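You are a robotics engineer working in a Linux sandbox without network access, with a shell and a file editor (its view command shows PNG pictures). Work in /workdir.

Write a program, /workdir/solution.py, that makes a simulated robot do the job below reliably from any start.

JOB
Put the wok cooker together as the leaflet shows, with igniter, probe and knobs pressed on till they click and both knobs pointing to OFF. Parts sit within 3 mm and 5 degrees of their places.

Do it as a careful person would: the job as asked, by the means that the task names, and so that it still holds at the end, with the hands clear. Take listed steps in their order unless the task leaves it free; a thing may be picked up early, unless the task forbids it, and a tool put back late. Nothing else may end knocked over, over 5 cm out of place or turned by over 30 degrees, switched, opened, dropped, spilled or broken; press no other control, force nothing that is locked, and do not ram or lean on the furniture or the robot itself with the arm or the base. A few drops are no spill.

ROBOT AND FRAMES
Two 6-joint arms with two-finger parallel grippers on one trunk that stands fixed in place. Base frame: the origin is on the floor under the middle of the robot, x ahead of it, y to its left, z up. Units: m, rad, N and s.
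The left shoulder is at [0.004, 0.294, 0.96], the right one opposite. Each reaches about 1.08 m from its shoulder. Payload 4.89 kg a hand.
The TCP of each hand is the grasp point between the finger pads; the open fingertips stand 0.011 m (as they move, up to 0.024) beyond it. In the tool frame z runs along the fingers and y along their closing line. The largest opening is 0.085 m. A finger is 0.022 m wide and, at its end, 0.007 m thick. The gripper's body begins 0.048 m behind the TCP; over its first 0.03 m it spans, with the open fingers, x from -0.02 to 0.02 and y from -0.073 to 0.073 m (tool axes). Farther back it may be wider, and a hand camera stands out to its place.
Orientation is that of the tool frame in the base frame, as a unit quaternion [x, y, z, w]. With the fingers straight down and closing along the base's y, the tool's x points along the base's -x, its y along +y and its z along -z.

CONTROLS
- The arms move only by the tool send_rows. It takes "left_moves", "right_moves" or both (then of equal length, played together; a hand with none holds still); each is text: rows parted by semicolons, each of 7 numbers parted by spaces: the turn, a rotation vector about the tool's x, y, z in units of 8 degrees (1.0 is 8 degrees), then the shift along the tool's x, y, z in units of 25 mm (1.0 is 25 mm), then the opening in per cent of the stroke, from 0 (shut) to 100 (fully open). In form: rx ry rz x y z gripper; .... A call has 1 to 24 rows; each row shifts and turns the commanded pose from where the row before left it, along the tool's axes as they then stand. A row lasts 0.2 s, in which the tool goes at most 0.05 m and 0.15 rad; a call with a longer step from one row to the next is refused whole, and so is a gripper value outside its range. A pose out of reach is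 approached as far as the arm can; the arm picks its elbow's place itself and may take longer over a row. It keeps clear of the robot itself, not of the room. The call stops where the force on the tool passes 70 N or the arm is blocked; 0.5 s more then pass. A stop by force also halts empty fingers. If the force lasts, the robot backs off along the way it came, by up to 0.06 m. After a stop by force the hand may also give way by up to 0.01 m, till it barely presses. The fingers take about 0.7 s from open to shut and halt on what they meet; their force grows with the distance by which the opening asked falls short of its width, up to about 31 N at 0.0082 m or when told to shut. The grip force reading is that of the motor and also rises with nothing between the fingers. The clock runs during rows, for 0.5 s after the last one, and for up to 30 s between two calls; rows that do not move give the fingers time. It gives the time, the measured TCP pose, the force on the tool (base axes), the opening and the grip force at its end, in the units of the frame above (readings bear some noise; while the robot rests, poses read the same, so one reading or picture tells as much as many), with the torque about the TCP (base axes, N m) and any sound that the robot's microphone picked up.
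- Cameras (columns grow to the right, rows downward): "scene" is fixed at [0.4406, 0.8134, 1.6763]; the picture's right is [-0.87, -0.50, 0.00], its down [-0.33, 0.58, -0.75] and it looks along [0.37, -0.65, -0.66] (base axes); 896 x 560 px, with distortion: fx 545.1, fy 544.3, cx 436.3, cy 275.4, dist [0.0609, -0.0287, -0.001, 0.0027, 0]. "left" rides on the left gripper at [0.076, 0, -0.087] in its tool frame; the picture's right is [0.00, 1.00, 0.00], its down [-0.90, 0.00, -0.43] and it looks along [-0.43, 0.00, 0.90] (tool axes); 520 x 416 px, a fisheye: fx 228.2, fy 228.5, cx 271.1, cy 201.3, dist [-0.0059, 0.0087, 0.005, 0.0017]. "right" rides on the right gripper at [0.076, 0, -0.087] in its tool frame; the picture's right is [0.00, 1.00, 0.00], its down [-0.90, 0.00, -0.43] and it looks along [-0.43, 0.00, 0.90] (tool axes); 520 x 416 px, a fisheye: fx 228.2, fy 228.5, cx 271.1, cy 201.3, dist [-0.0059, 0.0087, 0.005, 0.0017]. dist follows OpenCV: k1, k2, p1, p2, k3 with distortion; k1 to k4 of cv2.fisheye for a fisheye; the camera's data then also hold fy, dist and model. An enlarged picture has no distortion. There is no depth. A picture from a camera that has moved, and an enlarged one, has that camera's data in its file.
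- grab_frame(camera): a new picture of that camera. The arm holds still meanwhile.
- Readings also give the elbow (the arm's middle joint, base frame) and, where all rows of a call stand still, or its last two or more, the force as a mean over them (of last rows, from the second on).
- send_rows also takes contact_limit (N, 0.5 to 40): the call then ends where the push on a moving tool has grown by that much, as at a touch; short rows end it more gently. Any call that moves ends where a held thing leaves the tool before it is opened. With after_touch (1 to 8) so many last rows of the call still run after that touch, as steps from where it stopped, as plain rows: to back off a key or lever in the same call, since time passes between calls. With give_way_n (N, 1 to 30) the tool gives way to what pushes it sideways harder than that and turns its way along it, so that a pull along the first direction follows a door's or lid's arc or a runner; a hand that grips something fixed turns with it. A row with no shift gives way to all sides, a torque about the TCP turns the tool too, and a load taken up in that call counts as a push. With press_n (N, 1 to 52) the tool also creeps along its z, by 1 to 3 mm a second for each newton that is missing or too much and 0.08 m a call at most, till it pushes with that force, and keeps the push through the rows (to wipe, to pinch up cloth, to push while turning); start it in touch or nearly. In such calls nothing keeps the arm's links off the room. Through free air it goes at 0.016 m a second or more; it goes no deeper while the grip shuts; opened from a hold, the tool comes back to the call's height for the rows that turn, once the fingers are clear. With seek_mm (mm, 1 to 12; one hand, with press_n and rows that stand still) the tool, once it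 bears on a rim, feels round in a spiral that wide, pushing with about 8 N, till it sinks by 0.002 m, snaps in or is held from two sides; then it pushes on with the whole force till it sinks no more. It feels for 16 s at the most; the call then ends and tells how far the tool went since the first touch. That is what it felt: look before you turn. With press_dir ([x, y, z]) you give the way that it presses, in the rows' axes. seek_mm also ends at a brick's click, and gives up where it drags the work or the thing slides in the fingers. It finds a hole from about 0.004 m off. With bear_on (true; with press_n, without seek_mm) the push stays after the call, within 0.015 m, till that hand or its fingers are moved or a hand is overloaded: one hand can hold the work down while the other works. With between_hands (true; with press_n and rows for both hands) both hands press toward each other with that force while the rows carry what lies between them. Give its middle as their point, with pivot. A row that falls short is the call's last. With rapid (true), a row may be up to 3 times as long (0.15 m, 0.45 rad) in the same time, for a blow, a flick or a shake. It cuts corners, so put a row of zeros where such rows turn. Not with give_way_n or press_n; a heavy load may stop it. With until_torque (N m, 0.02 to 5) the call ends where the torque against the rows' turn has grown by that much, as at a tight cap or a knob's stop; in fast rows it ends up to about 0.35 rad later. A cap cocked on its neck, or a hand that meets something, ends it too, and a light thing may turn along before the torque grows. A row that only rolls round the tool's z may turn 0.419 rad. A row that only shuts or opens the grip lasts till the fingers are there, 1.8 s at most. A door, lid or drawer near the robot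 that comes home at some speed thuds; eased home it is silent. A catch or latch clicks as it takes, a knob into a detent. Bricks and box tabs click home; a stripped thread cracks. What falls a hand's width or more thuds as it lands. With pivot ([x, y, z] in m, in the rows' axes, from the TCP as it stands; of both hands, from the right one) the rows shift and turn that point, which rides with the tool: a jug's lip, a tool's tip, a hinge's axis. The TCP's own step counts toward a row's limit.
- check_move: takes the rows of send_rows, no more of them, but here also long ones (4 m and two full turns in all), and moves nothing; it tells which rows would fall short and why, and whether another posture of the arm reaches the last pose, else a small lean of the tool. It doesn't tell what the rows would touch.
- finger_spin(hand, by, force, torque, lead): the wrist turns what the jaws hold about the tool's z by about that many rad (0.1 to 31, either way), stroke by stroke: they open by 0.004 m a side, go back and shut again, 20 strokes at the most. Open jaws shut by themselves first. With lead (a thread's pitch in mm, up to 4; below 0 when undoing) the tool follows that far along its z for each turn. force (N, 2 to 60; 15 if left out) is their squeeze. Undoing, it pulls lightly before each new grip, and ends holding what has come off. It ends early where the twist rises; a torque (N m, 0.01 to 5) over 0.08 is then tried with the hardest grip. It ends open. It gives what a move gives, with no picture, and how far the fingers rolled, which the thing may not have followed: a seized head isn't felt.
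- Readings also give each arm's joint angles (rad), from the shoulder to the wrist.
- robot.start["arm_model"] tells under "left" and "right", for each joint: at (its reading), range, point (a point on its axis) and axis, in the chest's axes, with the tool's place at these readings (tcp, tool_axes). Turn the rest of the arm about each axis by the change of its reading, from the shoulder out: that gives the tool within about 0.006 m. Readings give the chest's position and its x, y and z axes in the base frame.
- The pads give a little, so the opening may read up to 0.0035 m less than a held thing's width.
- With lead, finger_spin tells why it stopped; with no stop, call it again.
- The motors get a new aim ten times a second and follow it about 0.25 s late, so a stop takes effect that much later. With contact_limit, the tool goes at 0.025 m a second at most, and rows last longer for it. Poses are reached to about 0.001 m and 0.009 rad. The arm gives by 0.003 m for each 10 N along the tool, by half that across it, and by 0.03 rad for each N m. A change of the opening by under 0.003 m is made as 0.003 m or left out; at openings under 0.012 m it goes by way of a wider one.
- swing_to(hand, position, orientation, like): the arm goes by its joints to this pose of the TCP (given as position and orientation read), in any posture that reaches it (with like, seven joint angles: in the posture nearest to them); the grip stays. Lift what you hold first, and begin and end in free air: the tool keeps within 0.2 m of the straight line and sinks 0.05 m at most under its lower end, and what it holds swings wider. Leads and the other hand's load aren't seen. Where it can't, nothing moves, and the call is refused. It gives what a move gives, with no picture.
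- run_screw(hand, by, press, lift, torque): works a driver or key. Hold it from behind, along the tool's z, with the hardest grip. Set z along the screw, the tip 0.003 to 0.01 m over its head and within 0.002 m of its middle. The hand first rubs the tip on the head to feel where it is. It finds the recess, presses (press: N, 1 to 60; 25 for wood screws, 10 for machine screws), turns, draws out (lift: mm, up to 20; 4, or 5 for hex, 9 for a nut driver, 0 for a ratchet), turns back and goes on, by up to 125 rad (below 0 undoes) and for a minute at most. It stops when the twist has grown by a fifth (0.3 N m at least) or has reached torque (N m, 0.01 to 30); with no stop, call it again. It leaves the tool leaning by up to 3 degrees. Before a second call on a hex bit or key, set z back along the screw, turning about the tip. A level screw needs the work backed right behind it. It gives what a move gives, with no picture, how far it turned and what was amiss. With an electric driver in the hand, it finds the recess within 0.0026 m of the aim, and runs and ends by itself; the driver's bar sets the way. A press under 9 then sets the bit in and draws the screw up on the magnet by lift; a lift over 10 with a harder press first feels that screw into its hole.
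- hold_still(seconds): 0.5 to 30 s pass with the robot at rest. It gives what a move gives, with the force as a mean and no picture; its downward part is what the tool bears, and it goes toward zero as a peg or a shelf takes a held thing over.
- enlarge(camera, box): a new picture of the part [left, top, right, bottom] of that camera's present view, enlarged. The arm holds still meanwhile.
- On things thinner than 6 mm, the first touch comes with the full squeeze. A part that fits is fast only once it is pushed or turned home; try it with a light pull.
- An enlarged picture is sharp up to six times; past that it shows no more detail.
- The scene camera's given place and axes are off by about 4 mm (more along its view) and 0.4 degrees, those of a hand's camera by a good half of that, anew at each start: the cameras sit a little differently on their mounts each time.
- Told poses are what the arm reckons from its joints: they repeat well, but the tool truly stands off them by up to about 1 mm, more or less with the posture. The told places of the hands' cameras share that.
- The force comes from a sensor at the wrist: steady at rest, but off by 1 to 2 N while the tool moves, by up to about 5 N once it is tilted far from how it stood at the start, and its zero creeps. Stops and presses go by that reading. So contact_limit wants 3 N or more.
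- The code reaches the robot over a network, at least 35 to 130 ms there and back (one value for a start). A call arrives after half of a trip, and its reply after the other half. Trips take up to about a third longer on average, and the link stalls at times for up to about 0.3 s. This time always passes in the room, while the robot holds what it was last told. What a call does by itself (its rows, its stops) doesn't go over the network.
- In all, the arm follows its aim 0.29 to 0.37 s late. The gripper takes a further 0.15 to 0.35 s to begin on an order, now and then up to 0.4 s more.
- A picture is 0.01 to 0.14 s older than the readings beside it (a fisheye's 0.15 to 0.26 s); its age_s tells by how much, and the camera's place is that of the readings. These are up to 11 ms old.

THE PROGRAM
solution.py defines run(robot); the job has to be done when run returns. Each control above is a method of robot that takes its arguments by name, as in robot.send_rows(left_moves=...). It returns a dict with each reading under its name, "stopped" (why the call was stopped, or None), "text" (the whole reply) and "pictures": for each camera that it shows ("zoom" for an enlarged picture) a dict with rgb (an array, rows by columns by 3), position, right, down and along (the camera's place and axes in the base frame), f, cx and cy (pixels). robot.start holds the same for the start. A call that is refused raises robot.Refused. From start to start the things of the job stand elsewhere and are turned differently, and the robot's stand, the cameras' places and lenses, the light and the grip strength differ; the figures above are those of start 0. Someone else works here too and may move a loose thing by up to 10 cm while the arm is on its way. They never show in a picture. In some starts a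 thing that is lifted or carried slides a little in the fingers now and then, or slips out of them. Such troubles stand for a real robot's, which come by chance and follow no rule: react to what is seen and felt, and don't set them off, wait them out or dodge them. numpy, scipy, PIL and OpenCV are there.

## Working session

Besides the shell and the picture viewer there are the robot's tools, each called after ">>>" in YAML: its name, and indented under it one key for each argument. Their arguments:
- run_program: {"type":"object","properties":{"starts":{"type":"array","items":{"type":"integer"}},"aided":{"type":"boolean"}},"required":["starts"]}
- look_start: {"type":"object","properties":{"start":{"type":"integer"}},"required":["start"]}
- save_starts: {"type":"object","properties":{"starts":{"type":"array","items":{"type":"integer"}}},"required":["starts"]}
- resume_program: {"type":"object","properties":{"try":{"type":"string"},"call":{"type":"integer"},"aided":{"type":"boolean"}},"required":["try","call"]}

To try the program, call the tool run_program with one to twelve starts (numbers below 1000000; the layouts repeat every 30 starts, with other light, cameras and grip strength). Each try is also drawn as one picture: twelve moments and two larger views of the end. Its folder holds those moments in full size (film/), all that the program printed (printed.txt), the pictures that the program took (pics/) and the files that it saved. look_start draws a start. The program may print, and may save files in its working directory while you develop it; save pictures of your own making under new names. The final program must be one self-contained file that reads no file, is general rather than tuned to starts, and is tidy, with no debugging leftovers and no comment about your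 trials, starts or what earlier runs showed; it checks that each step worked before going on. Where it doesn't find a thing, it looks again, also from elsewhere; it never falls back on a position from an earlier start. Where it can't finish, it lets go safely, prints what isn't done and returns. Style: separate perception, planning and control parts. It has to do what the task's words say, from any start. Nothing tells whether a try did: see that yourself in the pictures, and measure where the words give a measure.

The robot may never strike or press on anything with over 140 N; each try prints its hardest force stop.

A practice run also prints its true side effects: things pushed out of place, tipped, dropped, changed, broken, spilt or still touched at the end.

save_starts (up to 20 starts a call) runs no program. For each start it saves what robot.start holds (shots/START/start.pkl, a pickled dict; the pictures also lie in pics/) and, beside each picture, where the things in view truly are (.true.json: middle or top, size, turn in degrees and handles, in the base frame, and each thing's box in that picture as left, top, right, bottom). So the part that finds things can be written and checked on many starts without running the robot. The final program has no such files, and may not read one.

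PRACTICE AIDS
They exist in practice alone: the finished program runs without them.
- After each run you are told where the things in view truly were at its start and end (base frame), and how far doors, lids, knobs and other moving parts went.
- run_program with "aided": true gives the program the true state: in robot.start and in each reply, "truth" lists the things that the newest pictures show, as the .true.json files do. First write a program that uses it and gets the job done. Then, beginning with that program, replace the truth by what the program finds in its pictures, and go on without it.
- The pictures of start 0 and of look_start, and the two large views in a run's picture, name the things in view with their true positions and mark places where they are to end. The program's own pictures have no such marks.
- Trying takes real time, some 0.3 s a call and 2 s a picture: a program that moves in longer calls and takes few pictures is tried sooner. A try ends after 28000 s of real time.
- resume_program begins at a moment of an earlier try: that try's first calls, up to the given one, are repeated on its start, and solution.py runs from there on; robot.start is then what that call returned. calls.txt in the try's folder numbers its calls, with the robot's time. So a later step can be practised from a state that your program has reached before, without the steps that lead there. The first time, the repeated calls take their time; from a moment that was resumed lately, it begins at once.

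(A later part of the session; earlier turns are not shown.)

```bash
cd /workdir; cat src/35_scene.py
```

```text
# ======================================================================================
# Perception: the scene and the search for things in it
# ======================================================================================

BOARD_HEIGHT = 12 * MM
SUSPECT_MERIT, SURE_MERIT = 0.7, 1.03  # a find between these has to reach CLOSE_MERIT in views from close by
CLOSE_MERIT = 0.85
COOKER_SUPPORT = 0.42  # the least share of its edges that bears the cooker out
BOARDS = [Shape([block(-width / 2, width / 2, length, -12, 0, drawn=[2, 3])])
          for width, length in ((239, 359), (209, 339))]
COOKER_SPOTS = ((brass, [(0, 0, 29)]), (brass, [(STEM_X, STEM_Y, 8)]), (brass, [(STEM_X, -STEM_Y, 8)]),
                (copper, [(0, -PIN_Y, STEP_Z)]))
COOKER_TOP = ((pale, [(x, y, 0) for x in (-165, -125, -20, 20) for y in (-90, -65, 65, 90)] + [(-150, 0, 0)] * 4),)


@dataclass(eq=False)
class Part:
    kind: Kind
    pose: np.ndarray
    seat: object = None      # where it has been fitted
    merit: float = 0.0       # how well it matched the pictures in which it was found
    inspected: bool = False  # whether it has been looked at from close by where it now is

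    @property
    def middle(self):
        return apply(self.pose, self.kind.shape.middle)


class Scene:
    """What is known of the cooker, the drying boards and the parts."""

    def __init__(self, cooker):
        self.cooker = cooker
        self.boards = {}  # shape -> pose
        self.parts = []

    @property
    def counter(self):
        return self.cooker[2, 3] - COOKER_HEIGHT

    @property
    def middle(self):
        return apply(self.cooker, COOKER.middle * [1, 1, 0])

    @property
    def front(self):
        """How far towards the robot the counter is known to reach."""
        return min(apply(T, shape.skin(8 * MM))[:, 0].min() for shape, T in self.fixtures())

    def rear(self, y):
        """How far back the counter is free at each y: to just behind the cooker, or behind a part that lies there."""
        limits = [part.middle[0] + 0.07 - np.maximum(np.abs(y - part.middle[1]) - 0.1, 0)
                  for part in self.loose() if part.middle[0] > self.middle[0] + 0.08]
        return np.maximum.reduce([self.middle[0] + 0.15 + 0 * y, *limits])

    def loose(self):
        return [part for part in self.parts if not part.seat]

    def missing(self):
        """The kinds of the parts that the leaflet names and the scene lacks."""
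        kinds = [seat.kind for step in LEAFLET for seat in step]
        for part in self.parts:
            kinds.remove(part.kind)
        return kinds

    def levels(self, low, high):
        """The heights at which a part may rest in a region."""
        levels = [self.counter, self.counter + BOARD_HEIGHT]
        inner = lattice(*(spaced(a + 0.03, b - 0.03, 0.01) for a, b in zip(low[:2], high[:2])), [0]).reshape(-1, 3)
        over = self.over_cooker(inner)
        if over.any():
            on_burner = np.linalg.norm(inner[:, :2] - self.cooker[:2, 3], axis=1).min() < 0.06
            levels = levels * (not over.all()) + [self.cooker[2, 3] + z * MM for z in (0, 7, 17, 32)[:2 + 2 * on_burner]]
        return levels

    def grounded(self, part):
        """The part's pose, raised or lowered onto the counter or a board if it all but rests there."""
        floor = apply(part.pose, part.kind.shape.skin(3 * MM))[:, 2].min()
        rise = min(self.counter - floor, self.counter + BOARD_HEIGHT - floor, key=abs)
        return shifted(part.pose, rise * UP) if abs(rise) < 3.5 * MM else part.pose

    def at_brink(self, part):
        """Whether the part is a plug that lies so near an edge that a jolt would roll it off."""
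        if part.kind.shape is not PLUG or abs(part.pose[2, 2]) > 0.3:
            return False
        beneath = apply(part.pose, 10 * MM * UP) - 10 * MM * UP + np.outer([-6, 6], unit(np.cross(part.pose[:3, 2], UP))) * MM
        return self.distance(beneath, self.fixtures()).max() > 0

    def over_cooker(self, points):
        """Which of the points lie within the cooker's outline, as seen from above."""
        return COOKER.solids[0].distance(apply(inverse(self.cooker), points * [1, 1, 0] + (self.counter + 0.03) * UP)) < 0

    def lying_on_cooker(self):
        return [part for part in self.loose() if self.over_cooker(part.middle[None])[0]]

    def obstructed(self, part, place):
        """Whether another loose part lies in the way of a part that is lowered to a place."""
        skin = apply(np.array([shifted(place, height * UP) for height in (0, 0.015, 0.03)]), part.kind.shape.skin(4 * MM))
        return any(other.kind.shape.distance(apply(inverse(other.pose), skin.reshape(-1, 3))).min() < 2 * MM
                   for other in self.lying_on_cooker() if other is not part)

    def occupied(self, kind, T):
        """Whether a known part already fills much of the room that another would take up at pose T."""
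        inside = apply(T, probe_points(kind.shape)[0])
        return any(np.mean(part.kind.shape.distance(apply(inverse(part.pose), inside)) < 0) > 0.25 for part in self.parts)

    def move_cooker(self, T):
        for part in self.parts:
            if part.seat:
                part.pose = T @ inverse(self.cooker) @ part.pose
        self.cooker = T

    def fixtures(self):
        return [(COOKER, self.cooker), *self.boards.items()]

    def things(self, *left_out):
        return self.fixtures() + [(p.kind.shape, p.pose) for p in self.parts if p not in left_out]

    def distance(self, points, things, far=0.02):
        """Distance from the points to the counter and the things; it is exact up to far."""
        distance, far = points[:, 2] - self.counter, np.broadcast_to(far, len(points))
        boxes = [apply(T, lattice(*zip(*shape.bounds)).reshape(-1, 3)) for shape, T in things]
        low = np.flatnonzero(points[:, 2] - far < max(box[:, 2].max() for box in boxes))
        x, y, z, far = (np.ascontiguousarray(column[low]) for column in (*points.T, far))
        for (shape, T), box in zip(things, boxes):
            (mx, my, _), (hx, hy, _) = box.mean(0), np.ptp(box, axis=0) / 2
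            near = np.flatnonzero(np.abs(y - my) - far < hy)
            near = low[near[np.maximum(np.abs(x[near] - mx) - hx, z[near] - box[:, 2].max()) < far[near]]]
            if len(near):
                distance[near] = np.minimum(distance[near], shape.distance(apply(inverse(T), points[near])))
        return distance


def spot_match(spots, poses, views, slack):
    """How well coloured spots show in the views, for each of the poses; they may be off by slack (m)."""
    return np.mean([view.likeness(colour, slack)[view.cells(apply(poses, np.array(points) * MM))].mean(1)
                    for colour, points in spots for view in views], axis=0)


def distinct(shape, poses, scores, count, spacing, is_round=False):
    """Indices of the best poses of which no two put the shape in nearly the same place."""
    apart = spacing * min(0.35 * shape.radius, 0.015)
    marks = shape.middle + shape.radius * np.array([UP, -UP] if is_round else [UP, -UP, EX, -EX]) * 0.7
    order = np.argsort(-scores)[:4000]
    places, chosen = apply(poses[order], marks), []
    while len(order) and len(chosen) < count:
        chosen.append(order[0])
        keep = np.linalg.norm(places - places[0], axis=2).max(1) > apart
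        order, places = order[keep], places[keep]
    return chosen


def find_cooker(view, heights):
    """The best fit of the cooker in a view: its brass boss and stems suggest poses, and its edges decide."""
    size = max(int(5 * MM * view.f / view.distance), 2)
    solid = cv2.erode(view.likeness(brass), np.ones((size, size), np.uint8)) * view.clear
    blobs = cv2.connectedComponentsWithStats(np.uint8(solid > 0.5))[3][1:80]
    rays = np.column_stack([(blobs - view.centre) / view.f, np.ones(len(blobs))]) @ view.camera[:3, :3].T
    yaws = turn(np.arange(0, 360, 1.5)[:, None] * DEG * UP)
    poses = [poses_from(yaws, np.tile(view.eye + ray * (z + 25 * MM - view.eye[2]) / ray[2] - 25 * MM * UP, (240, 1)))
             for ray in rays if ray[2] < -0.2 for z in heights]
    if not poses:
        return None
    poses = np.concatenate(poses)
    scores = spot_match(COOKER_SPOTS, poses, [view], 2.5 * MM) + spot_match(COOKER_SPOTS, poses, [view], 6 * MM)
    scores *= spot_match(COOKER_TOP, poses, [view], 0) ** 2
    fits = [fit_pose(COOKER, poses[i], [view], np.array([10, 6, 4, 2, 1.5]) * MM, (0.02, (0.002, 0.002, 0.1)))
            for i in distinct(COOKER, poses, scores, 6, 0.8)]
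    return max(fits, key=lambda fit: fit.support)


def overhead(view, image, low, high, z, cell):
    """An image of a view laid onto a level plane, indexed by x and y; also where it is seen."""
    points = lattice(np.arange(low[0], high[0], cell), np.arange(low[1], high[1], cell), [z])[:, :, 0]
    pixels = view.project(points)[0]
    return view.sample(image, pixels), view.shows(pixels)


def find_board(scene, views, low, high):
    """Shape and fit of the green board that fills most of the region."""
    z, cell = scene.counter + BOARD_HEIGHT, 2 * MM
    maps, seen = zip(*(overhead(view, view.likeness(green), low, high, z, cell) for view in views))
    mask = np.sum(np.multiply(maps, seen), 0) > 0.6 * np.maximum(np.sum(seen, 0), 1)
    mask = cv2.morphologyEx(np.uint8(mask), cv2.MORPH_OPEN, np.ones((4, 4), np.uint8))
    labels, count = ndimage.label(ndimage.binary_dilation(mask, iterations=12))
    if not count:
        return None
    cells = np.argwhere(mask & (labels == 1 + np.argmax(np.bincount(labels.ravel())[1:])))
    centre, size, angle = cv2.minAreaRect(np.float32(cells))
    T = pose(turn(UP * (angle + 90 * (size[0] > size[1])) * DEG), [*(low[:2] + np.array(centre) * cell), z])
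    fits = [(shape, fit_pose(shape, T, views, np.array([10, 5, 3]) * MM, ((0.02, 0.02, 1e-4), (1e-4, 1e-4, 0.1)),
                             blockers=[(COOKER, scene.cooker)], colour=green, density=160)) for shape in BOARDS]
    return max(fits, key=lambda item: item[1].contour)


class Hull:
    """How surely each cell of a region is filled with a colour: every view that sees it has to show that colour."""

    CELL = 2.5 * MM

    def __init__(self, scene, views, colour, low, high):
        self.low = np.array([low[0], low[1], scene.counter])
        self.solitude = 2.0 if colour is white else 0.8  # much else is white, but those things are larger
        grid = lattice(*(np.arange(a, b, self.CELL, dtype=np.float32) for a, b in zip(self.low, high)))
        self.values = np.zeros(grid.shape[:3], np.float32)
        points, live = grid.reshape(-1, 3), np.arange(grid[..., 0].size)
        total, least, seen = np.zeros(len(live)), np.ones(len(live)), np.zeros(len(live))
        to_cooker = inverse(scene.cooker)
        for view in views:
            pixels = view.cells(points[live])
            value, shown = view.likeness(colour)[pixels], view.clear[pixels] > 0
            local = apply(to_cooker, points[live])
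            enter, leave = COOKER.solids[0].crossing(local, apply(to_cooker, view.eye) - local)
            shown &= (enter > leave) | (leave < 0)
            cells = live[shown]
            total[cells] += value[shown]
            least[cells] = np.minimum(least[cells], value[shown])
            seen[cells] += 1
            live = live[seen[live] - total[live] < 1.8]
        mean = total[live] / np.maximum(seen[live], 1)
        self.values.flat[live] = (0.35 * least[live] + 0.65 * mean ** 3) * (seen[live] >= min(2, len(views)))
        self.values[[0, -1]] = self.values[:, [0, -1]] = self.values[:, :, [0, -1]] = 0
        for shape, T in scene.things():
            self.erase(shape, T)

    def erase(self, shape, T):
        cells = np.argwhere(self.values > 0)
        cells = cells[np.linalg.norm(self.low + cells * self.CELL - apply(T, shape.middle), axis=1) < shape.radius + 0.01]
        inside = shape.distance(apply(inverse(T), self.low + cells * self.CELL)) < (0 if shape in BOARDS else 2.5 * MM)
        self.values[tuple(cells[inside].T)] = 0

    def at(self, points):
        index = np.clip(((points - self.low) / self.CELL + 0.5).astype(np.intp), 0, np.array(self.values.shape) - 1)
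        return self.values[index[..., 0], index[..., 1], index[..., 2]]

    def match(self, shape, poses, probes=None):
        inside, around = (points[:probes] for points in probe_points(shape))
        return self.at(apply(poses, inside)).mean(1) - self.solitude * self.at(apply(poses, around)).mean(1)


@lru_cache(None)
def probe_points(shape):
    """Points spread through a shape's inside, and through a shell around it."""
    low, high = shape.bounds
    points = lattice(*(spaced(a - 8 * MM, b + 8 * MM, 1.5 * MM) for a, b in zip(low, high))).reshape(-1, 3)
    distance = shape.distance(points)

    def spread(points, count):
        chosen, gap = [len(points) // 2], np.full(len(points), np.inf)
        while len(chosen) < count:
            gap = np.minimum(gap, np.linalg.norm(points - points[chosen[-1]], axis=1))
            chosen.append(np.argmax(gap))
        return points[chosen]

    return spread(points[distance < -1.4 * MM], 60), spread(points[np.abs(distance - 5.5 * MM) < 1.5 * MM], 90)


def edge_match(shape, poses, views, blur):
    """How well the shape's creases lie along picture edges, for each of many poses; self-hiding is ignored."""
    creases = shape.creases(2 * MM)
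    picked = np.random.default_rng(0).permutation(len(creases[0]))[:72]
    points, tangents, a, b, convex = (column[picked] for column in creases)
    total, count = np.zeros(len(poses)), np.zeros(len(poses))
    for view in views:
        to_camera = np.float32(inverse(view.camera) @ poses)
        eyes = -np.einsum("nij,ni->nj", to_camera[:, :3, :3], to_camera[:, :3, 3])
        front_a, front_b = (eyes @ n.T > np.sum(n * points, 1) for n in (a, b))
        facing = np.where(convex, front_a | front_b, front_a & front_b)
        p = to_camera[:, :3, :3] @ np.float32(points.T) + to_camera[:, :3, 3:]
        t = to_camera[:, :3, :3] @ np.float32(tangents.T)
        x, y = p[:, 0] / p[:, 2], p[:, 1] / p[:, 2]
        along = (t[:, 0] - x * t[:, 2]) - 1j * (t[:, 1] - y * t[:, 2])
        u, v = (np.clip(c * view.f + view.centre[k] + 0.5, 0, view.size[k] - 1).astype(np.int32)
                for k, c in enumerate((x, y)))
        facing &= view.clear[v, u] > 0
        total -= np.sum((view.edge_field(blur)[v, u] * along * along).real / (np.abs(along) ** 2 + 0.05) * facing, 1)
        count += facing.sum(1)
    return total / np.maximum(count, 20 * len(views))


def climb(shape, T, score, random):
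    """A better pose near T by random steps that shrink."""
    for size in (1, 1, 0.7, 0.5, 0.35):
        steps = random.normal(size=(60, 6)) * size * np.repeat([2.2 * MM, min(3.5 * MM / shape.radius, 0.15)], 3)
        steps[0] = 0
        rotations = turn(steps[:, 3:]) @ T[:3, :3]
        poses = poses_from(rotations, apply(T, shape.middle) + steps[:, :3] - rotations @ shape.middle)
        T = poses[np.argmax(score(poses))]
    return T


def unrest(scene, kind, T, left_out=()):
    """How far (m) the part is from resting: sunk in, hovering, or leaning past the places that bear it."""
    skin = apply(T, kind.shape.skin(3 * MM if kind.shape.radius < 0.04 else 5 * MM))
    gaps = scene.distance(skin, scene.things(*left_out))
    bearing = cv2.convexHull(np.float32(skin[gaps < max(gaps.min(), 0) + 0.1 * kind.shape.radius, :2]))
    overhang = -cv2.pointPolygonTest(bearing, tuple(apply(T, probe_points(kind.shape)[0].mean(0))[:2]), True)
    return max(abs(gaps.min()) - 2.5 * MM, 0) + max(overhang - 1.5 * MM, 0)


def levelled(kind, T):
    """The nearest pose in which the part's axis is plumb or, for one that may lie on its side, level."""
    axis = T[:3, 2]
    lying = ON_SIDE in kind.rests and abs(axis[2]) < 0.7
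    return turned_about(T, turn_onto(axis, unit(axis * [1, 1, 0]) if lying else np.copysign(1, axis[2]) * UP), apply(T, kind.shape.middle))


def fit_part(kind, T, views, scene, reaches=(4, 2.5, 1.2), spread=(0.01, 0.25), left_out=(), **options):
    middle = apply(T, kind.shape.middle)
    blockers = [(shape, place) for shape, place in scene.things(*left_out) if shape not in BOARDS
                and np.linalg.norm(apply(place, shape.middle) - middle) < shape.radius + kind.shape.radius + 0.03]
    return fit_pose(kind.shape, T, views, np.array(reaches) * MM, spread, blockers=blockers, colour=kind.colour,
                    **options)


class Search:
    """Finds parts in a region from several views of it."""

    def __init__(self, scene, views, low, high, levels, hints=(), decoys=()):
        self.scene, self.views, self.low, self.high, self.levels = scene, views, low, high, levels
        self.hints = hints    # parts as they were last known
        self.decoys = decoys  # (kind, place) of look-alikes
        self.hulls = {}
        self.random = np.random.default_rng(0)

    def hull(self, colour):
        if colour not in self.hulls:
            top = [*self.high[:2], max(self.levels) + (0.075 if colour is black else 0.045)]
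            self.hulls[colour] = Hull(self.scene, self.views, colour, self.low, top)
        return self.hulls[colour]

    def colour_match(self, kind, poses, slack=1.5 * MM, probes=None):
        match = 0.5 if kind.colour is None else self.hull(kind.colour).match(kind.shape, poses, probes)
        if kind.spots:
            match = match + (spot_match(kind.spots, poses, self.views, slack) - 0.6) * kind.shows_heading(poses)
        return match

    def looks(self, kind, poses, blur):
        edges = 0 if kind.shape is PLUG else 1  # a plug shows hardly any creases
        return np.concatenate([self.colour_match(kind, batch, blur)
                               + (edges and edge_match(kind.shape, batch, self.views, blur))
                               for batch in np.array_split(poses, len(poses) // 3000 + 1)])

    def resting_poses(self, kind, budget):
        """Poses in which the part would rest on one of the levels, with its inside in its colour if it has one."""
        if kind.colour is None:
            axes = (np.arange(a + 0.6 * kind.shape.radius, b, 5 * MM) for a, b in zip(self.low[:2], self.high[:2]))
            return poses_from(np.eye(3), lattice(*axes, self.levels).reshape(-1, 3))
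        hull, inside = self.hull(kind.colour), probe_points(kind.shape)[0][:6]
        anchors = self.low[:2] + np.argwhere(hull.values[::2, ::2].max(2) > 0.2) * 2 * hull.CELL
        found = [np.zeros((0, 4, 4))]
        for rest, level in itertools.product(kind.rests, self.levels):
            R = turn(np.array(rest) * DEG)
            height = level - (kind.shape.skin(4 * MM) @ R[2]).min()
            count = 1 if kind.round and not any(rest) else 40 if kind.shape.radius > 0.04 else 18
            for yawed in turn(np.outer(np.arange(count), UP) * 2 * np.pi / count) @ R:
                offsets = inside @ yawed.T
                positions = np.column_stack([anchors - offsets[0, :2], np.full(len(anchors), height)])
                positions = positions[hull.at(positions + offsets[0]) > 0.1]
                poses = poses_from(yawed, positions[hull.at(positions[:, None] + offsets).mean(1) > 0.18])
                if len(poses):
                    found.append(poses[np.argsort(-self.colour_match(kind, poses, 4 * MM, 20))[:budget // count]])
        return np.concatenate(found)

    def refined(self, kind, poses, count):
        """The best few of some poses, each once it has been improved."""
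        poses = np.array([climb(kind.shape, T, lambda p: self.looks(kind, p, 1.5 * MM), self.random) for T in poses])
        return list(poses[distinct(kind.shape, poses, self.looks(kind, poses, 1.5 * MM), count, 0.5, kind.round)])

    def candidates(self, kind, count, budget, rounds):
        """Fits at the likeliest places for some parts of a kind; each further round leaves out the places tried."""
        poses, hinted = self.resting_poses(kind, budget), [part.pose for part in self.hints if part.kind is kind]
        middles, finalists = apply(poses, kind.shape.middle[None])[:, 0], []
        scores = self.looks(kind, poses, 3 * MM) if len(poses) else np.zeros(0)
        barred = [(place, 0.025) for other, place in self.decoys if other is kind]
        barred += [(part.middle, 0.014) for part in self.scene.parts if part.kind is kind]
        for _ in range(rounds):
            for place, radius in barred:
                keep = np.linalg.norm(middles - place, axis=1) > radius
                poses, middles, scores = poses[keep], middles[keep], scores[keep]
            if len(poses):
                chosen = poses[distinct(kind.shape, poses, scores, 10 + 10 * count, 1, kind.round)]
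                best = self.refined(kind, [*chosen, *3 * hinted * (not finalists)], 2 + 2 * count)
                barred = [(apply(T, kind.shape.middle), 0.025) for T in best]
                finalists += best
        return [(kind, fit_part(kind, T, self.views, self.scene)) for T in finalists + hinted]

    def merit(self, kind, fit):
        """How well the views bear a fit out. On ground of its own colour its outline counts, but leaves a doubt."""
        merit = fit.contour + float(np.squeeze(self.colour_match(kind, fit.pose[None])))
        if kind.colour:
            filled = self.hull(kind.colour).at(apply(fit.pose, probe_points(kind.shape)[0])).mean()
            merit = max(merit, min(fit.outline + 0.4 * filled, 0.95 * SURE_MERIT))
        merit -= 3 * max(0.45 - fit.outline, 0) + min(40 * unrest(self.scene, kind, fit.pose), 0.6)
        return merit - self.scene.occupied(kind, fit.pose)

    def polished(self, kind, fit):
        """The best of a fit and its rivals: level, and for the plugs end for end."""
        flat = levelled(kind, fit.pose)
        starts = [flat] if angle_between(flat[:3, 2], fit.pose[:3, 2]) < 45 * DEG else []
        if kind.shape is PLUG:
            about = apply(flat, 10 * MM * UP)
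            starts += [turned_about(flat, turn(UP * yaw * DEG), about) for yaw in (20, -20, 180, 160, 200)]
        rivals = [fit_part(kind, T, self.views, self.scene, spread=(0.01, (1e-3, 1e-3, 0.3))) for T in starts]
        margin = 0.15 if kind.shape is PLUG else 0.02
        return max(rivals + [fit], key=lambda rival: self.merit(kind, rival) - margin * (rival is fit))

    def find(self, wanted, enough):
        """Add as many of the wanted kinds to the scene as can be found with enough merit; gives the new parts."""
        wanted, found = list(wanted), []
        for hull, part in itertools.product(self.hulls.values(), self.scene.parts):
            hull.erase(part.kind.shape, part.pose)
        for spare, budget, rounds, least in ((0, 1600, 1, max(enough, SURE_MERIT)), (2, 8000, 4, enough)):
            pool = [item for kind in dict.fromkeys(wanted)
                    for item in self.candidates(kind, wanted.count(kind) + spare, budget, rounds)]
            while pool:
                merits = [self.merit(*item) for item in pool]
                kind, fit = pool.pop(int(np.argmax(merits)))
                if max(merits) < least - 0.35:
                    break
                fit = self.polished(kind, fit)
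                merit = self.merit(kind, fit)
                if merit >= least:
                    found.append(Part(kind, fit.pose, merit=merit))
                    self.scene.parts.append(found[-1])
                    wanted.remove(kind)
                    for hull in self.hulls.values():
                        hull.erase(kind.shape, fit.pose)
                    pool = [item for item in pool if item[0] in wanted]
        return found
```

```bash
cd /workdir; cat src/37_tracking.py src/50_control.py
```

```text
def nearest_equivalent(kind, T, like):
    """The pose T, for a round part spun about its axis to come nearest to another pose."""
    return pose(turn_onto(like[:3, 2], T[:3, 2]) @ like[:3, :3], T[:3, 3]) if kind.round else T


def mismatch(kind, A, B):
    """By how far and by what angle two poses of a part differ."""
    A = nearest_equivalent(kind, A, B)
    return (np.linalg.norm(apply(A, kind.shape.middle) - apply(B, kind.shape.middle)),
            np.linalg.norm(turn_vector(A[:3, :3] @ B[:3, :3].T)))


def best_fit(fits):
    return max(fits, key=lambda fit: fit.quality)


def refit_resting(scene, part, views):
    """Fit a part that is expected to rest about where it was last seen."""
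    axis = abs(part.pose[2, 2])
    lean = 0.01 if axis > 0.998 or part.kind.shape is PLUG and axis < 0.1 else 0.05
    spread = ((6 * MM, 6 * MM, 0.7 * MM), (lean, lean, 0.15))
    return best_fit(fit_part(part.kind, shifted(part.pose, np.array(offset) * MM), views, scene, (3, 2, 1.2, 0.8),
                             spread, [part], prior=part.pose, density=140)
                    for offset in ((0, 0, 0), (3, 0, 0), (-3, 0, 0), (0, 3, 0), (0, -3, 0)))


def tip_settled(scene, part, views):
    """The pose of a lying plug, or that pose end for end if its seam and tip then fit the views better."""
    axis = part.pose[:3, 2]
    flipped = turned_about(part.pose, turn(np.pi * unit(UP - axis[2] * axis)), apply(part.pose, 10 * MM * UP))
    lean = 0.002 if abs(axis[2]) < 0.05 else 0.1
    return best_fit(fit_part(part.kind, shifted(T, axis * slide * MM), views, scene, (2.5, 1.5, 0.8),
                             (4 * MM, (lean, lean, 0.1)), [part], density=140)
                    for T in (part.pose, flipped) for slide in (-2, 0, 2)).pose


def ports_show(T, views):
    """How clearly the brass crown at pose T shows its row of 18 flame ports."""
    angles = np.arange(0, 360, 2) * DEG
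    normals = turn(np.outer(angles, UP)) @ EX
    points, total = apply(T, (19 * normals + 16.7 * UP) * MM), 0
    for view in views:
        pixels = view.project(points)[0]
        facing = ramp(np.sum(normals @ T[:3, :3].T * unit(view.eye - points), 1), 0.1, 0.4) * view.shows(pixels)
        red = np.log(view.sample(view.smooth, pixels)[:, 0] + 20)
        total += abs(np.sum(facing * (red - ndimage.uniform_filter1d(red, 10, mode="wrap")) * np.exp(18j * angles)))
    return total


def spigot_shows(T, views):
    """Whether the flame cap at pose T shows the rim of its spigot's end."""
    return fit_pose(SPIGOT_END, T, views, np.array([2, 1.2]) * MM, (1 * MM, 0.02)).support > 0.33


def top_settled(kind, T, views):
    """The pose T, or for a part whose outline is much the same upside down, the way up that its details show."""
    if kind is SMALL_CROWN:
        flipped = T @ pose(turn(EX * np.pi), 21.6 * MM * UP)
        return max(T, flipped, key=lambda rival: ports_show(rival, views) + 0.3 * rival[2, 2])
    if kind is FLAME_CAP and abs(T[2, 2]) > 0.7:
        down, up = sorted([T, T @ pose(turn(EX * np.pi), 20.6 * MM * UP)], key=lambda rival: rival[2, 2])
        return down if spigot_shows(down, views) else up
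    return T


def centred_between_pads(held, grip):
    """The part's pose in the tool frame once the pads have shut on it and have squared it up."""
    ideal = inverse(grip.tool)
    pads = np.array([0, 0, fingertip(grip.width) - PAD_HOLD])
    swing = turn_vector(held[:3, :3] @ ideal[:3, :3].T) * EY
    slide = (apply(held @ grip.tool, pads) - pads) * [1, 0, 1]
    return shifted(turned_about(ideal, turn(swing), pads), slide)


def fit_held(kind, held, view):
    """Fit a part in the hand, where it may have slid between the pads; held is its expected pose in the tool frame."""
    tool, opening = view.hand
    pads = np.array([0, 0, fingertip(opening) - PAD_HOLD])
    sag = 0.05 if kind.shape.radius > 0.055 and kind.round else 0.01  # a ring gripped by its wall hangs a little
    down, random = unit(-tool[2, :3] * [1, 0, 1]), np.random.default_rng(0)

    def fit_from(T, slide=2 * MM, play=0.07):
        return fit_pose(kind.shape, tool @ T, [view], np.array([2.5, 1.6, 1, 0.7]) * MM,
                        ((slide, 0.4 * MM, slide), (sag, play, 0.015)), axes=tool[:3, :3],
                        about=apply(inverse(held), pads), density=140)

    def jolted(T, size):
        shift, swing = size * random.normal(size=(2, 3)) * [[3 * MM, 0, 3 * MM], [sag, 0.07, 0]]
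        return shifted(turned_about(T, turn(swing), pads), shift)

    def credit(fit):
        distance, angle = mismatch(kind, fit.pose, tool @ held)
        return fit.quality - 15 * distance - 1.5 * angle

    firm = fit_from(held, 0.7 * MM, 0.02)
    starts = [jolted(shifted(held, drop * MM * down), size) for drop in (-3, 0, 4, 8) for size in 3 * (0.5, 1, 1.5, 2)]
    slid = max(map(fit_from, starts), key=credit)
    for size in (1, 0.7, 0.4):
        slid = max([slid] + [fit_from(jolted(inverse(tool) @ slid.pose, size)) for _ in range(12)], key=credit)
    return slid if credit(slid) > 1.1 * credit(firm) + 0.03 else firm


def fit_assembly(scene, views, place, left_out=()):
    """Fit the cooker, with the parts that are seated close to a place; the other parts may hide some of it."""
    solids, blockers = list(COOKER.solids), []
    for part in scene.parts:
        if part.seat and part not in left_out and np.linalg.norm(part.pose[:2, 3] - place[:2]) < 0.04:
            solids += [solid.placed(part.seat.place) for solid in part.kind.shape.solids]
        elif np.linalg.norm(part.middle - scene.middle) < 0.25:
            blockers.append((part.kind.shape, part.pose))
    spread = ((2.5 * MM, 2.5 * MM, 0.6 * MM), (0.003, 0.003, 0.006))
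    return fit_pose(Shape(solids, COOKER.marks), scene.cooker, views, np.array([4, 2.5, 1.5, 0.8]) * MM, spread,
                    about=apply(inverse(scene.cooker), place), blockers=blockers, density=600)


def refit_cooker(scene, views):
    """Fit the cooker where it was or, if it has been slid over the counter, anywhere around."""
    blockers = [(part.kind.shape, part.pose) for part in scene.parts]

    def fit_from(T, hidden=()):
        return fit_pose(COOKER, T, views, np.array([6, 3, 2, 1]) * MM, ((0.02, 0.02, 1e-4), (1e-4, 1e-4, 0.1)),
                        blockers=hidden, density=200)

    fit = fit_from(scene.cooker, blockers)
    if fit.support > COOKER_SUPPORT or not views:
        return fit
    shifts = lattice(*2 * [np.arange(-0.11, 0.11, 0.005)], [0]).reshape(-1, 3)
    turned = [turned_about(scene.cooker, turn(UP * yaw * DEG), scene.middle) for yaw in range(-30, 31, 3)]
    poses = [poses_from(T[:3, :3], T[:3, 3] + shifts) for T in turned]
    scores = np.concatenate([edge_match(COOKER, batch, views, 3 * MM) for batch in poses])
    poses = np.concatenate(poses)
    rival = best_fit(fit_from(poses[i]) for i in distinct(COOKER, poses, scores, 10, 0.67))
    return rival if rival.support > 1.3 * fit.support else fit


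def registered(scene, view, place, left_out):
    """The view with its camera moved so that the cooker shows in it just where the scene has it."""
    moved = copy.copy(view)
    moved.clear = view.clear
    moved.camera = scene.cooker @ inverse(fit_assembly(scene, [view], place, left_out).pose) @ view.camera
    return moved


def fit_seated(scene, part, target, views):
    """Fit a part that should sit at the target, but may ride up on one side."""
    shape, blockers = part.kind.shape, [thing for thing in scene.things(part) if thing[0] not in BOARDS]

    def fit_from(T):
        return fit_pose(shape, T, views, np.array([3, 2, 1.2, 0.8]) * MM, (2 * MM, 0.06), blockers=blockers, density=160)

    sides = turn(np.outer(np.arange(8), UP) * 45 * DEG) @ EX
    rivals = [shifted(turned_about(target, turn(np.cross(side, UP) * rise / shape.radius), apply(target, shape.middle)),
                      rise * UP + side * shift * MM) for side in sides for rise, shift in ((3 * MM, -3), (3 * MM, 3))]
    home, astray = fit_from(target), best_fit(map(fit_from, rivals))
    return astray if astray.quality > 1.1 * home.quality + 0.03 else home


# ======================================================================================
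# Control: one arm with its gripper and camera, and the pair of them
# ======================================================================================

class Trouble(Exception):
    """Something did not go as planned; another attempt may put it right."""


class Arm:
    LONGEST_ROW, MOST_ROWS = 45 * MM, 24
    GIVE = 0.15 * MM  # by how much the hand yields sideways for each newton

    def __init__(self, robot, side):
        self.robot, self.side = robot, side
        self.opening = STROKE  # as last ordered
        self.clicked = False   # whether a part was heard to click home, and not to come off again
        self.note(robot.start)
        self.aim = self.tool   # where the rows sent so far have left the commanded pose
        self.fisheye = robot.start["pictures"][side]
        self.told_mount = inverse(self.tool) @ camera_pose(self.fisheye)
        self.mount = None

    def note(self, reply):
        rotation = Rotation.from_quat(reply[f"{self.side}_orientation"]).as_matrix()
        self.tool = pose(rotation, reply[f"{self.side}_position"])
        self.width = reply[f"{self.side}_opening"]
        self.force = np.array(reply[f"{self.side}_force"])
        heard = str(reply.get("heard", ""))
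        home, off = max(heard.rfind("snap"), heard.rfind("click")), heard.rfind("pop")
        if home != off:
            self.clicked = home > off

    def call(self, control, **arguments):
        try:
            return control(**arguments)
        except self.robot.Refused as refusal:
            raise Trouble(f"the robot refused a call: {refusal}") from refusal

    def send(self, poses, loaded=False, **options):
        """Take the tool through the poses, a row each; gives why the robot stopped, or None.

        What a free hand misses its aim by is made up for in the next rows; a loaded one is bound to miss it.
        """
        for first in range(0, len(poses), self.MOST_ROWS):
            rows, aim = [], self.aim
            for T in poses[first:first + self.MOST_ROWS]:
                step, aim = inverse(aim) @ T, T
                row = (*turn_vector(step[:3, :3]) / (8 * DEG), *step[:3, 3] / (25 * MM), 100 * self.opening / STROKE)
                rows.append(" ".join(f"{value:.4f}" for value in row))
            reply = self.call(self.robot.send_rows, **{f"{self.side}_moves": "; ".join(rows)}, **options)
            strain = np.linalg.norm(reply[f"{self.side}_force"]) - np.linalg.norm(self.force)
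            self.note(reply)
            miss = pose_steps(np.array([aim, self.tool]), 0.15)[0]
            dev_reply(self, reply, options, len(rows), miss)  #DEV
            if reply["stopped"]:
                self.aim = self.tool
                return reply["stopped"]
            if not loaded and not options and miss > 4 * MM and strain > 8:
                self.aim = aim
                return "it met something"
            self.aim = aim if loaded else between(aim, self.tool, 1 if miss > 2.5 * MM else 0.4)
            if miss > 20 * MM:
                self.aim = self.tool
                return "it fell short"
        return None

    def line(self, goal, step, start=None):
        start = self.aim if start is None else start
        count = int(pose_steps(np.array([start, goal]))[0] / step) + 1
        return [between(start, goal, (k + 1) / count) for k in range(count)]

    def follow(self, path):
        """Move through free air along closely spaced poses, gently at both ends."""
        way = np.append(0, np.cumsum(pose_steps(path) + 1e-9))
        for count in itertools.count(1):
            rows = np.arange(1, count + 1)
            steps = np.minimum(np.minimum(rows * 0.018, rows[::-1] * 0.012), self.LONGEST_ROW)
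            if steps.sum() >= way[-1]:
                break
        places = np.interp(np.cumsum(steps) * way[-1] / steps.sum(), way, np.arange(len(path)))
        poses = [between(path[int(p)], path[min(int(p) + 1, len(path) - 1)], p % 1) for p in places]
        stopped = self.send(poses + poses[-1:])
        if stopped:
            raise Trouble(f"the {self.side} arm stopped on its way: {stopped}")

    def glide(self, goal):
        self.follow(np.array([self.aim] + self.line(goal, 0.01)))

    def feel(self, goal, slow, force=4):
        """Move straight towards goal, slowly over the last stretch, till it takes the force; gives whether it did."""
        length = np.linalg.norm(goal[:3, 3] - self.aim[:3, 3])
        near = between(goal, self.aim, min(slow / max(length, 1e-6), 1))
        return self.send(self.line(near, 5 * MM) + self.line(goal, 1.5 * MM, near), True, contact_limit=force) is not None

    def press(self, force, floor, unloaded):
        """Push down in steps, easing any sideways load, till a click, the force (over the unloaded reading) or a height."""
        for step in (3.5, *16 * [1.8]):
            load = self.force - unloaded
            if self.clicked or load[2] > force or self.tool[2, 3] < floor:
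                break
            self.send(self.line(shifted(self.aim, load * [1, 1, 0] * self.GIVE - step * MM * UP), 2 * MM), True)
            dev_note(f"off press {(self.force - unloaded).round()} z{(self.tool[2, 3] - floor) * 1000:.1f}")  #DEV
        self.send([self.tool], True)

    def seek(self):
        """Feel round for the way in while bearing down on a rim."""
        self.send([self.aim] * 5, press_n=10, seek_mm=4, press_dir=(-self.aim[2, :3]).round(4).tolist())

    def set_opening(self, opening):
        self.opening = float(np.clip(opening, 0, STROKE))
        self.send([self.aim])

    def enlarged(self, box):
        box = np.clip(box, 0, np.tile(self.fisheye["rgb"].shape[1::-1], 2)).round().astype(int).tolist()
        reply = self.call(self.robot.enlarge, camera=self.side, box=box)
        dev_truth(reply)  #DEV
        return reply["pictures"]["zoom"]

    def calibrate(self):
        """Find the camera's true place on the hand from its open fingers; gives whether it is known."""
        if self.mount is None:
            self.mount = calibrate_mount(self.enlarged([150, 190, 392, 330]), self.told_mount)
        return self.mount is not None

    def look(self, point, radius):
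        """An enlarged view of what lies within radius of a point."""
        sight = apply(inverse(self.tool @ self.told_mount), point)
        distance, f = np.linalg.norm(sight), self.fisheye["f"]
        centre = (self.fisheye["cx"], self.fisheye["cy"]) + f * angle_between(sight, UP) * unit(sight[:2])
        half = max(f * np.arctan(radius / distance), 44)
        picture = self.enlarged(np.concatenate([centre - half, centre + half]))
        self.tool = camera_pose(picture) @ inverse(self.told_mount)
        mount = self.told_mount if self.mount is None else self.mount
        return View(picture, self.tool @ mount, (self.tool, self.width), distance)


class Rig:
    """Both arms at the counter. One at a time is out over it; the other waits at its side."""

    def __init__(self, arms, planner):
        self.arms, self.planner = arms, planner
        self.active = None
        self.load = None  # (part, its pose in the tool frame) while the active hand holds one

    def travel(self, arm, goal):
        if self.active not in (None, arm):
            self.park(self.active)
        self.active = arm
        arm.follow(self.planner.path(arm.side, arm.aim, goal, max(arm.opening, arm.width), self.load))

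    def park(self, arm):
        sign = self.planner.kinematics[arm.side].sign
        self.travel(arm, pose(DOWN, [0.42, 0.48 * sign, self.planner.scene.counter + 0.33]))
        self.active = None

    def nearest_arm(self, point):
        return min(self.arms.values(), key=lambda arm: np.linalg.norm(point - self.planner.kinematics[arm.side].base)
                   - 0.15 * (arm is self.active))

    def views_of(self, point, radius, distance, sights):
        """Views of a place by the empty hand, one for each (azimuth, elevation) that it can take up."""
        arm, views = self.nearest_arm(point), []
        for azimuth, elevation in sights:
            tool = self.planner.viewpoint(arm.side, arm.aim, point, azimuth, elevation, distance)
            if tool is not None:
                arm.opening = STROKE
                self.travel(arm, tool)
                if arm.calibrate():
                    views.append(arm.look(point, radius))
        return views
```

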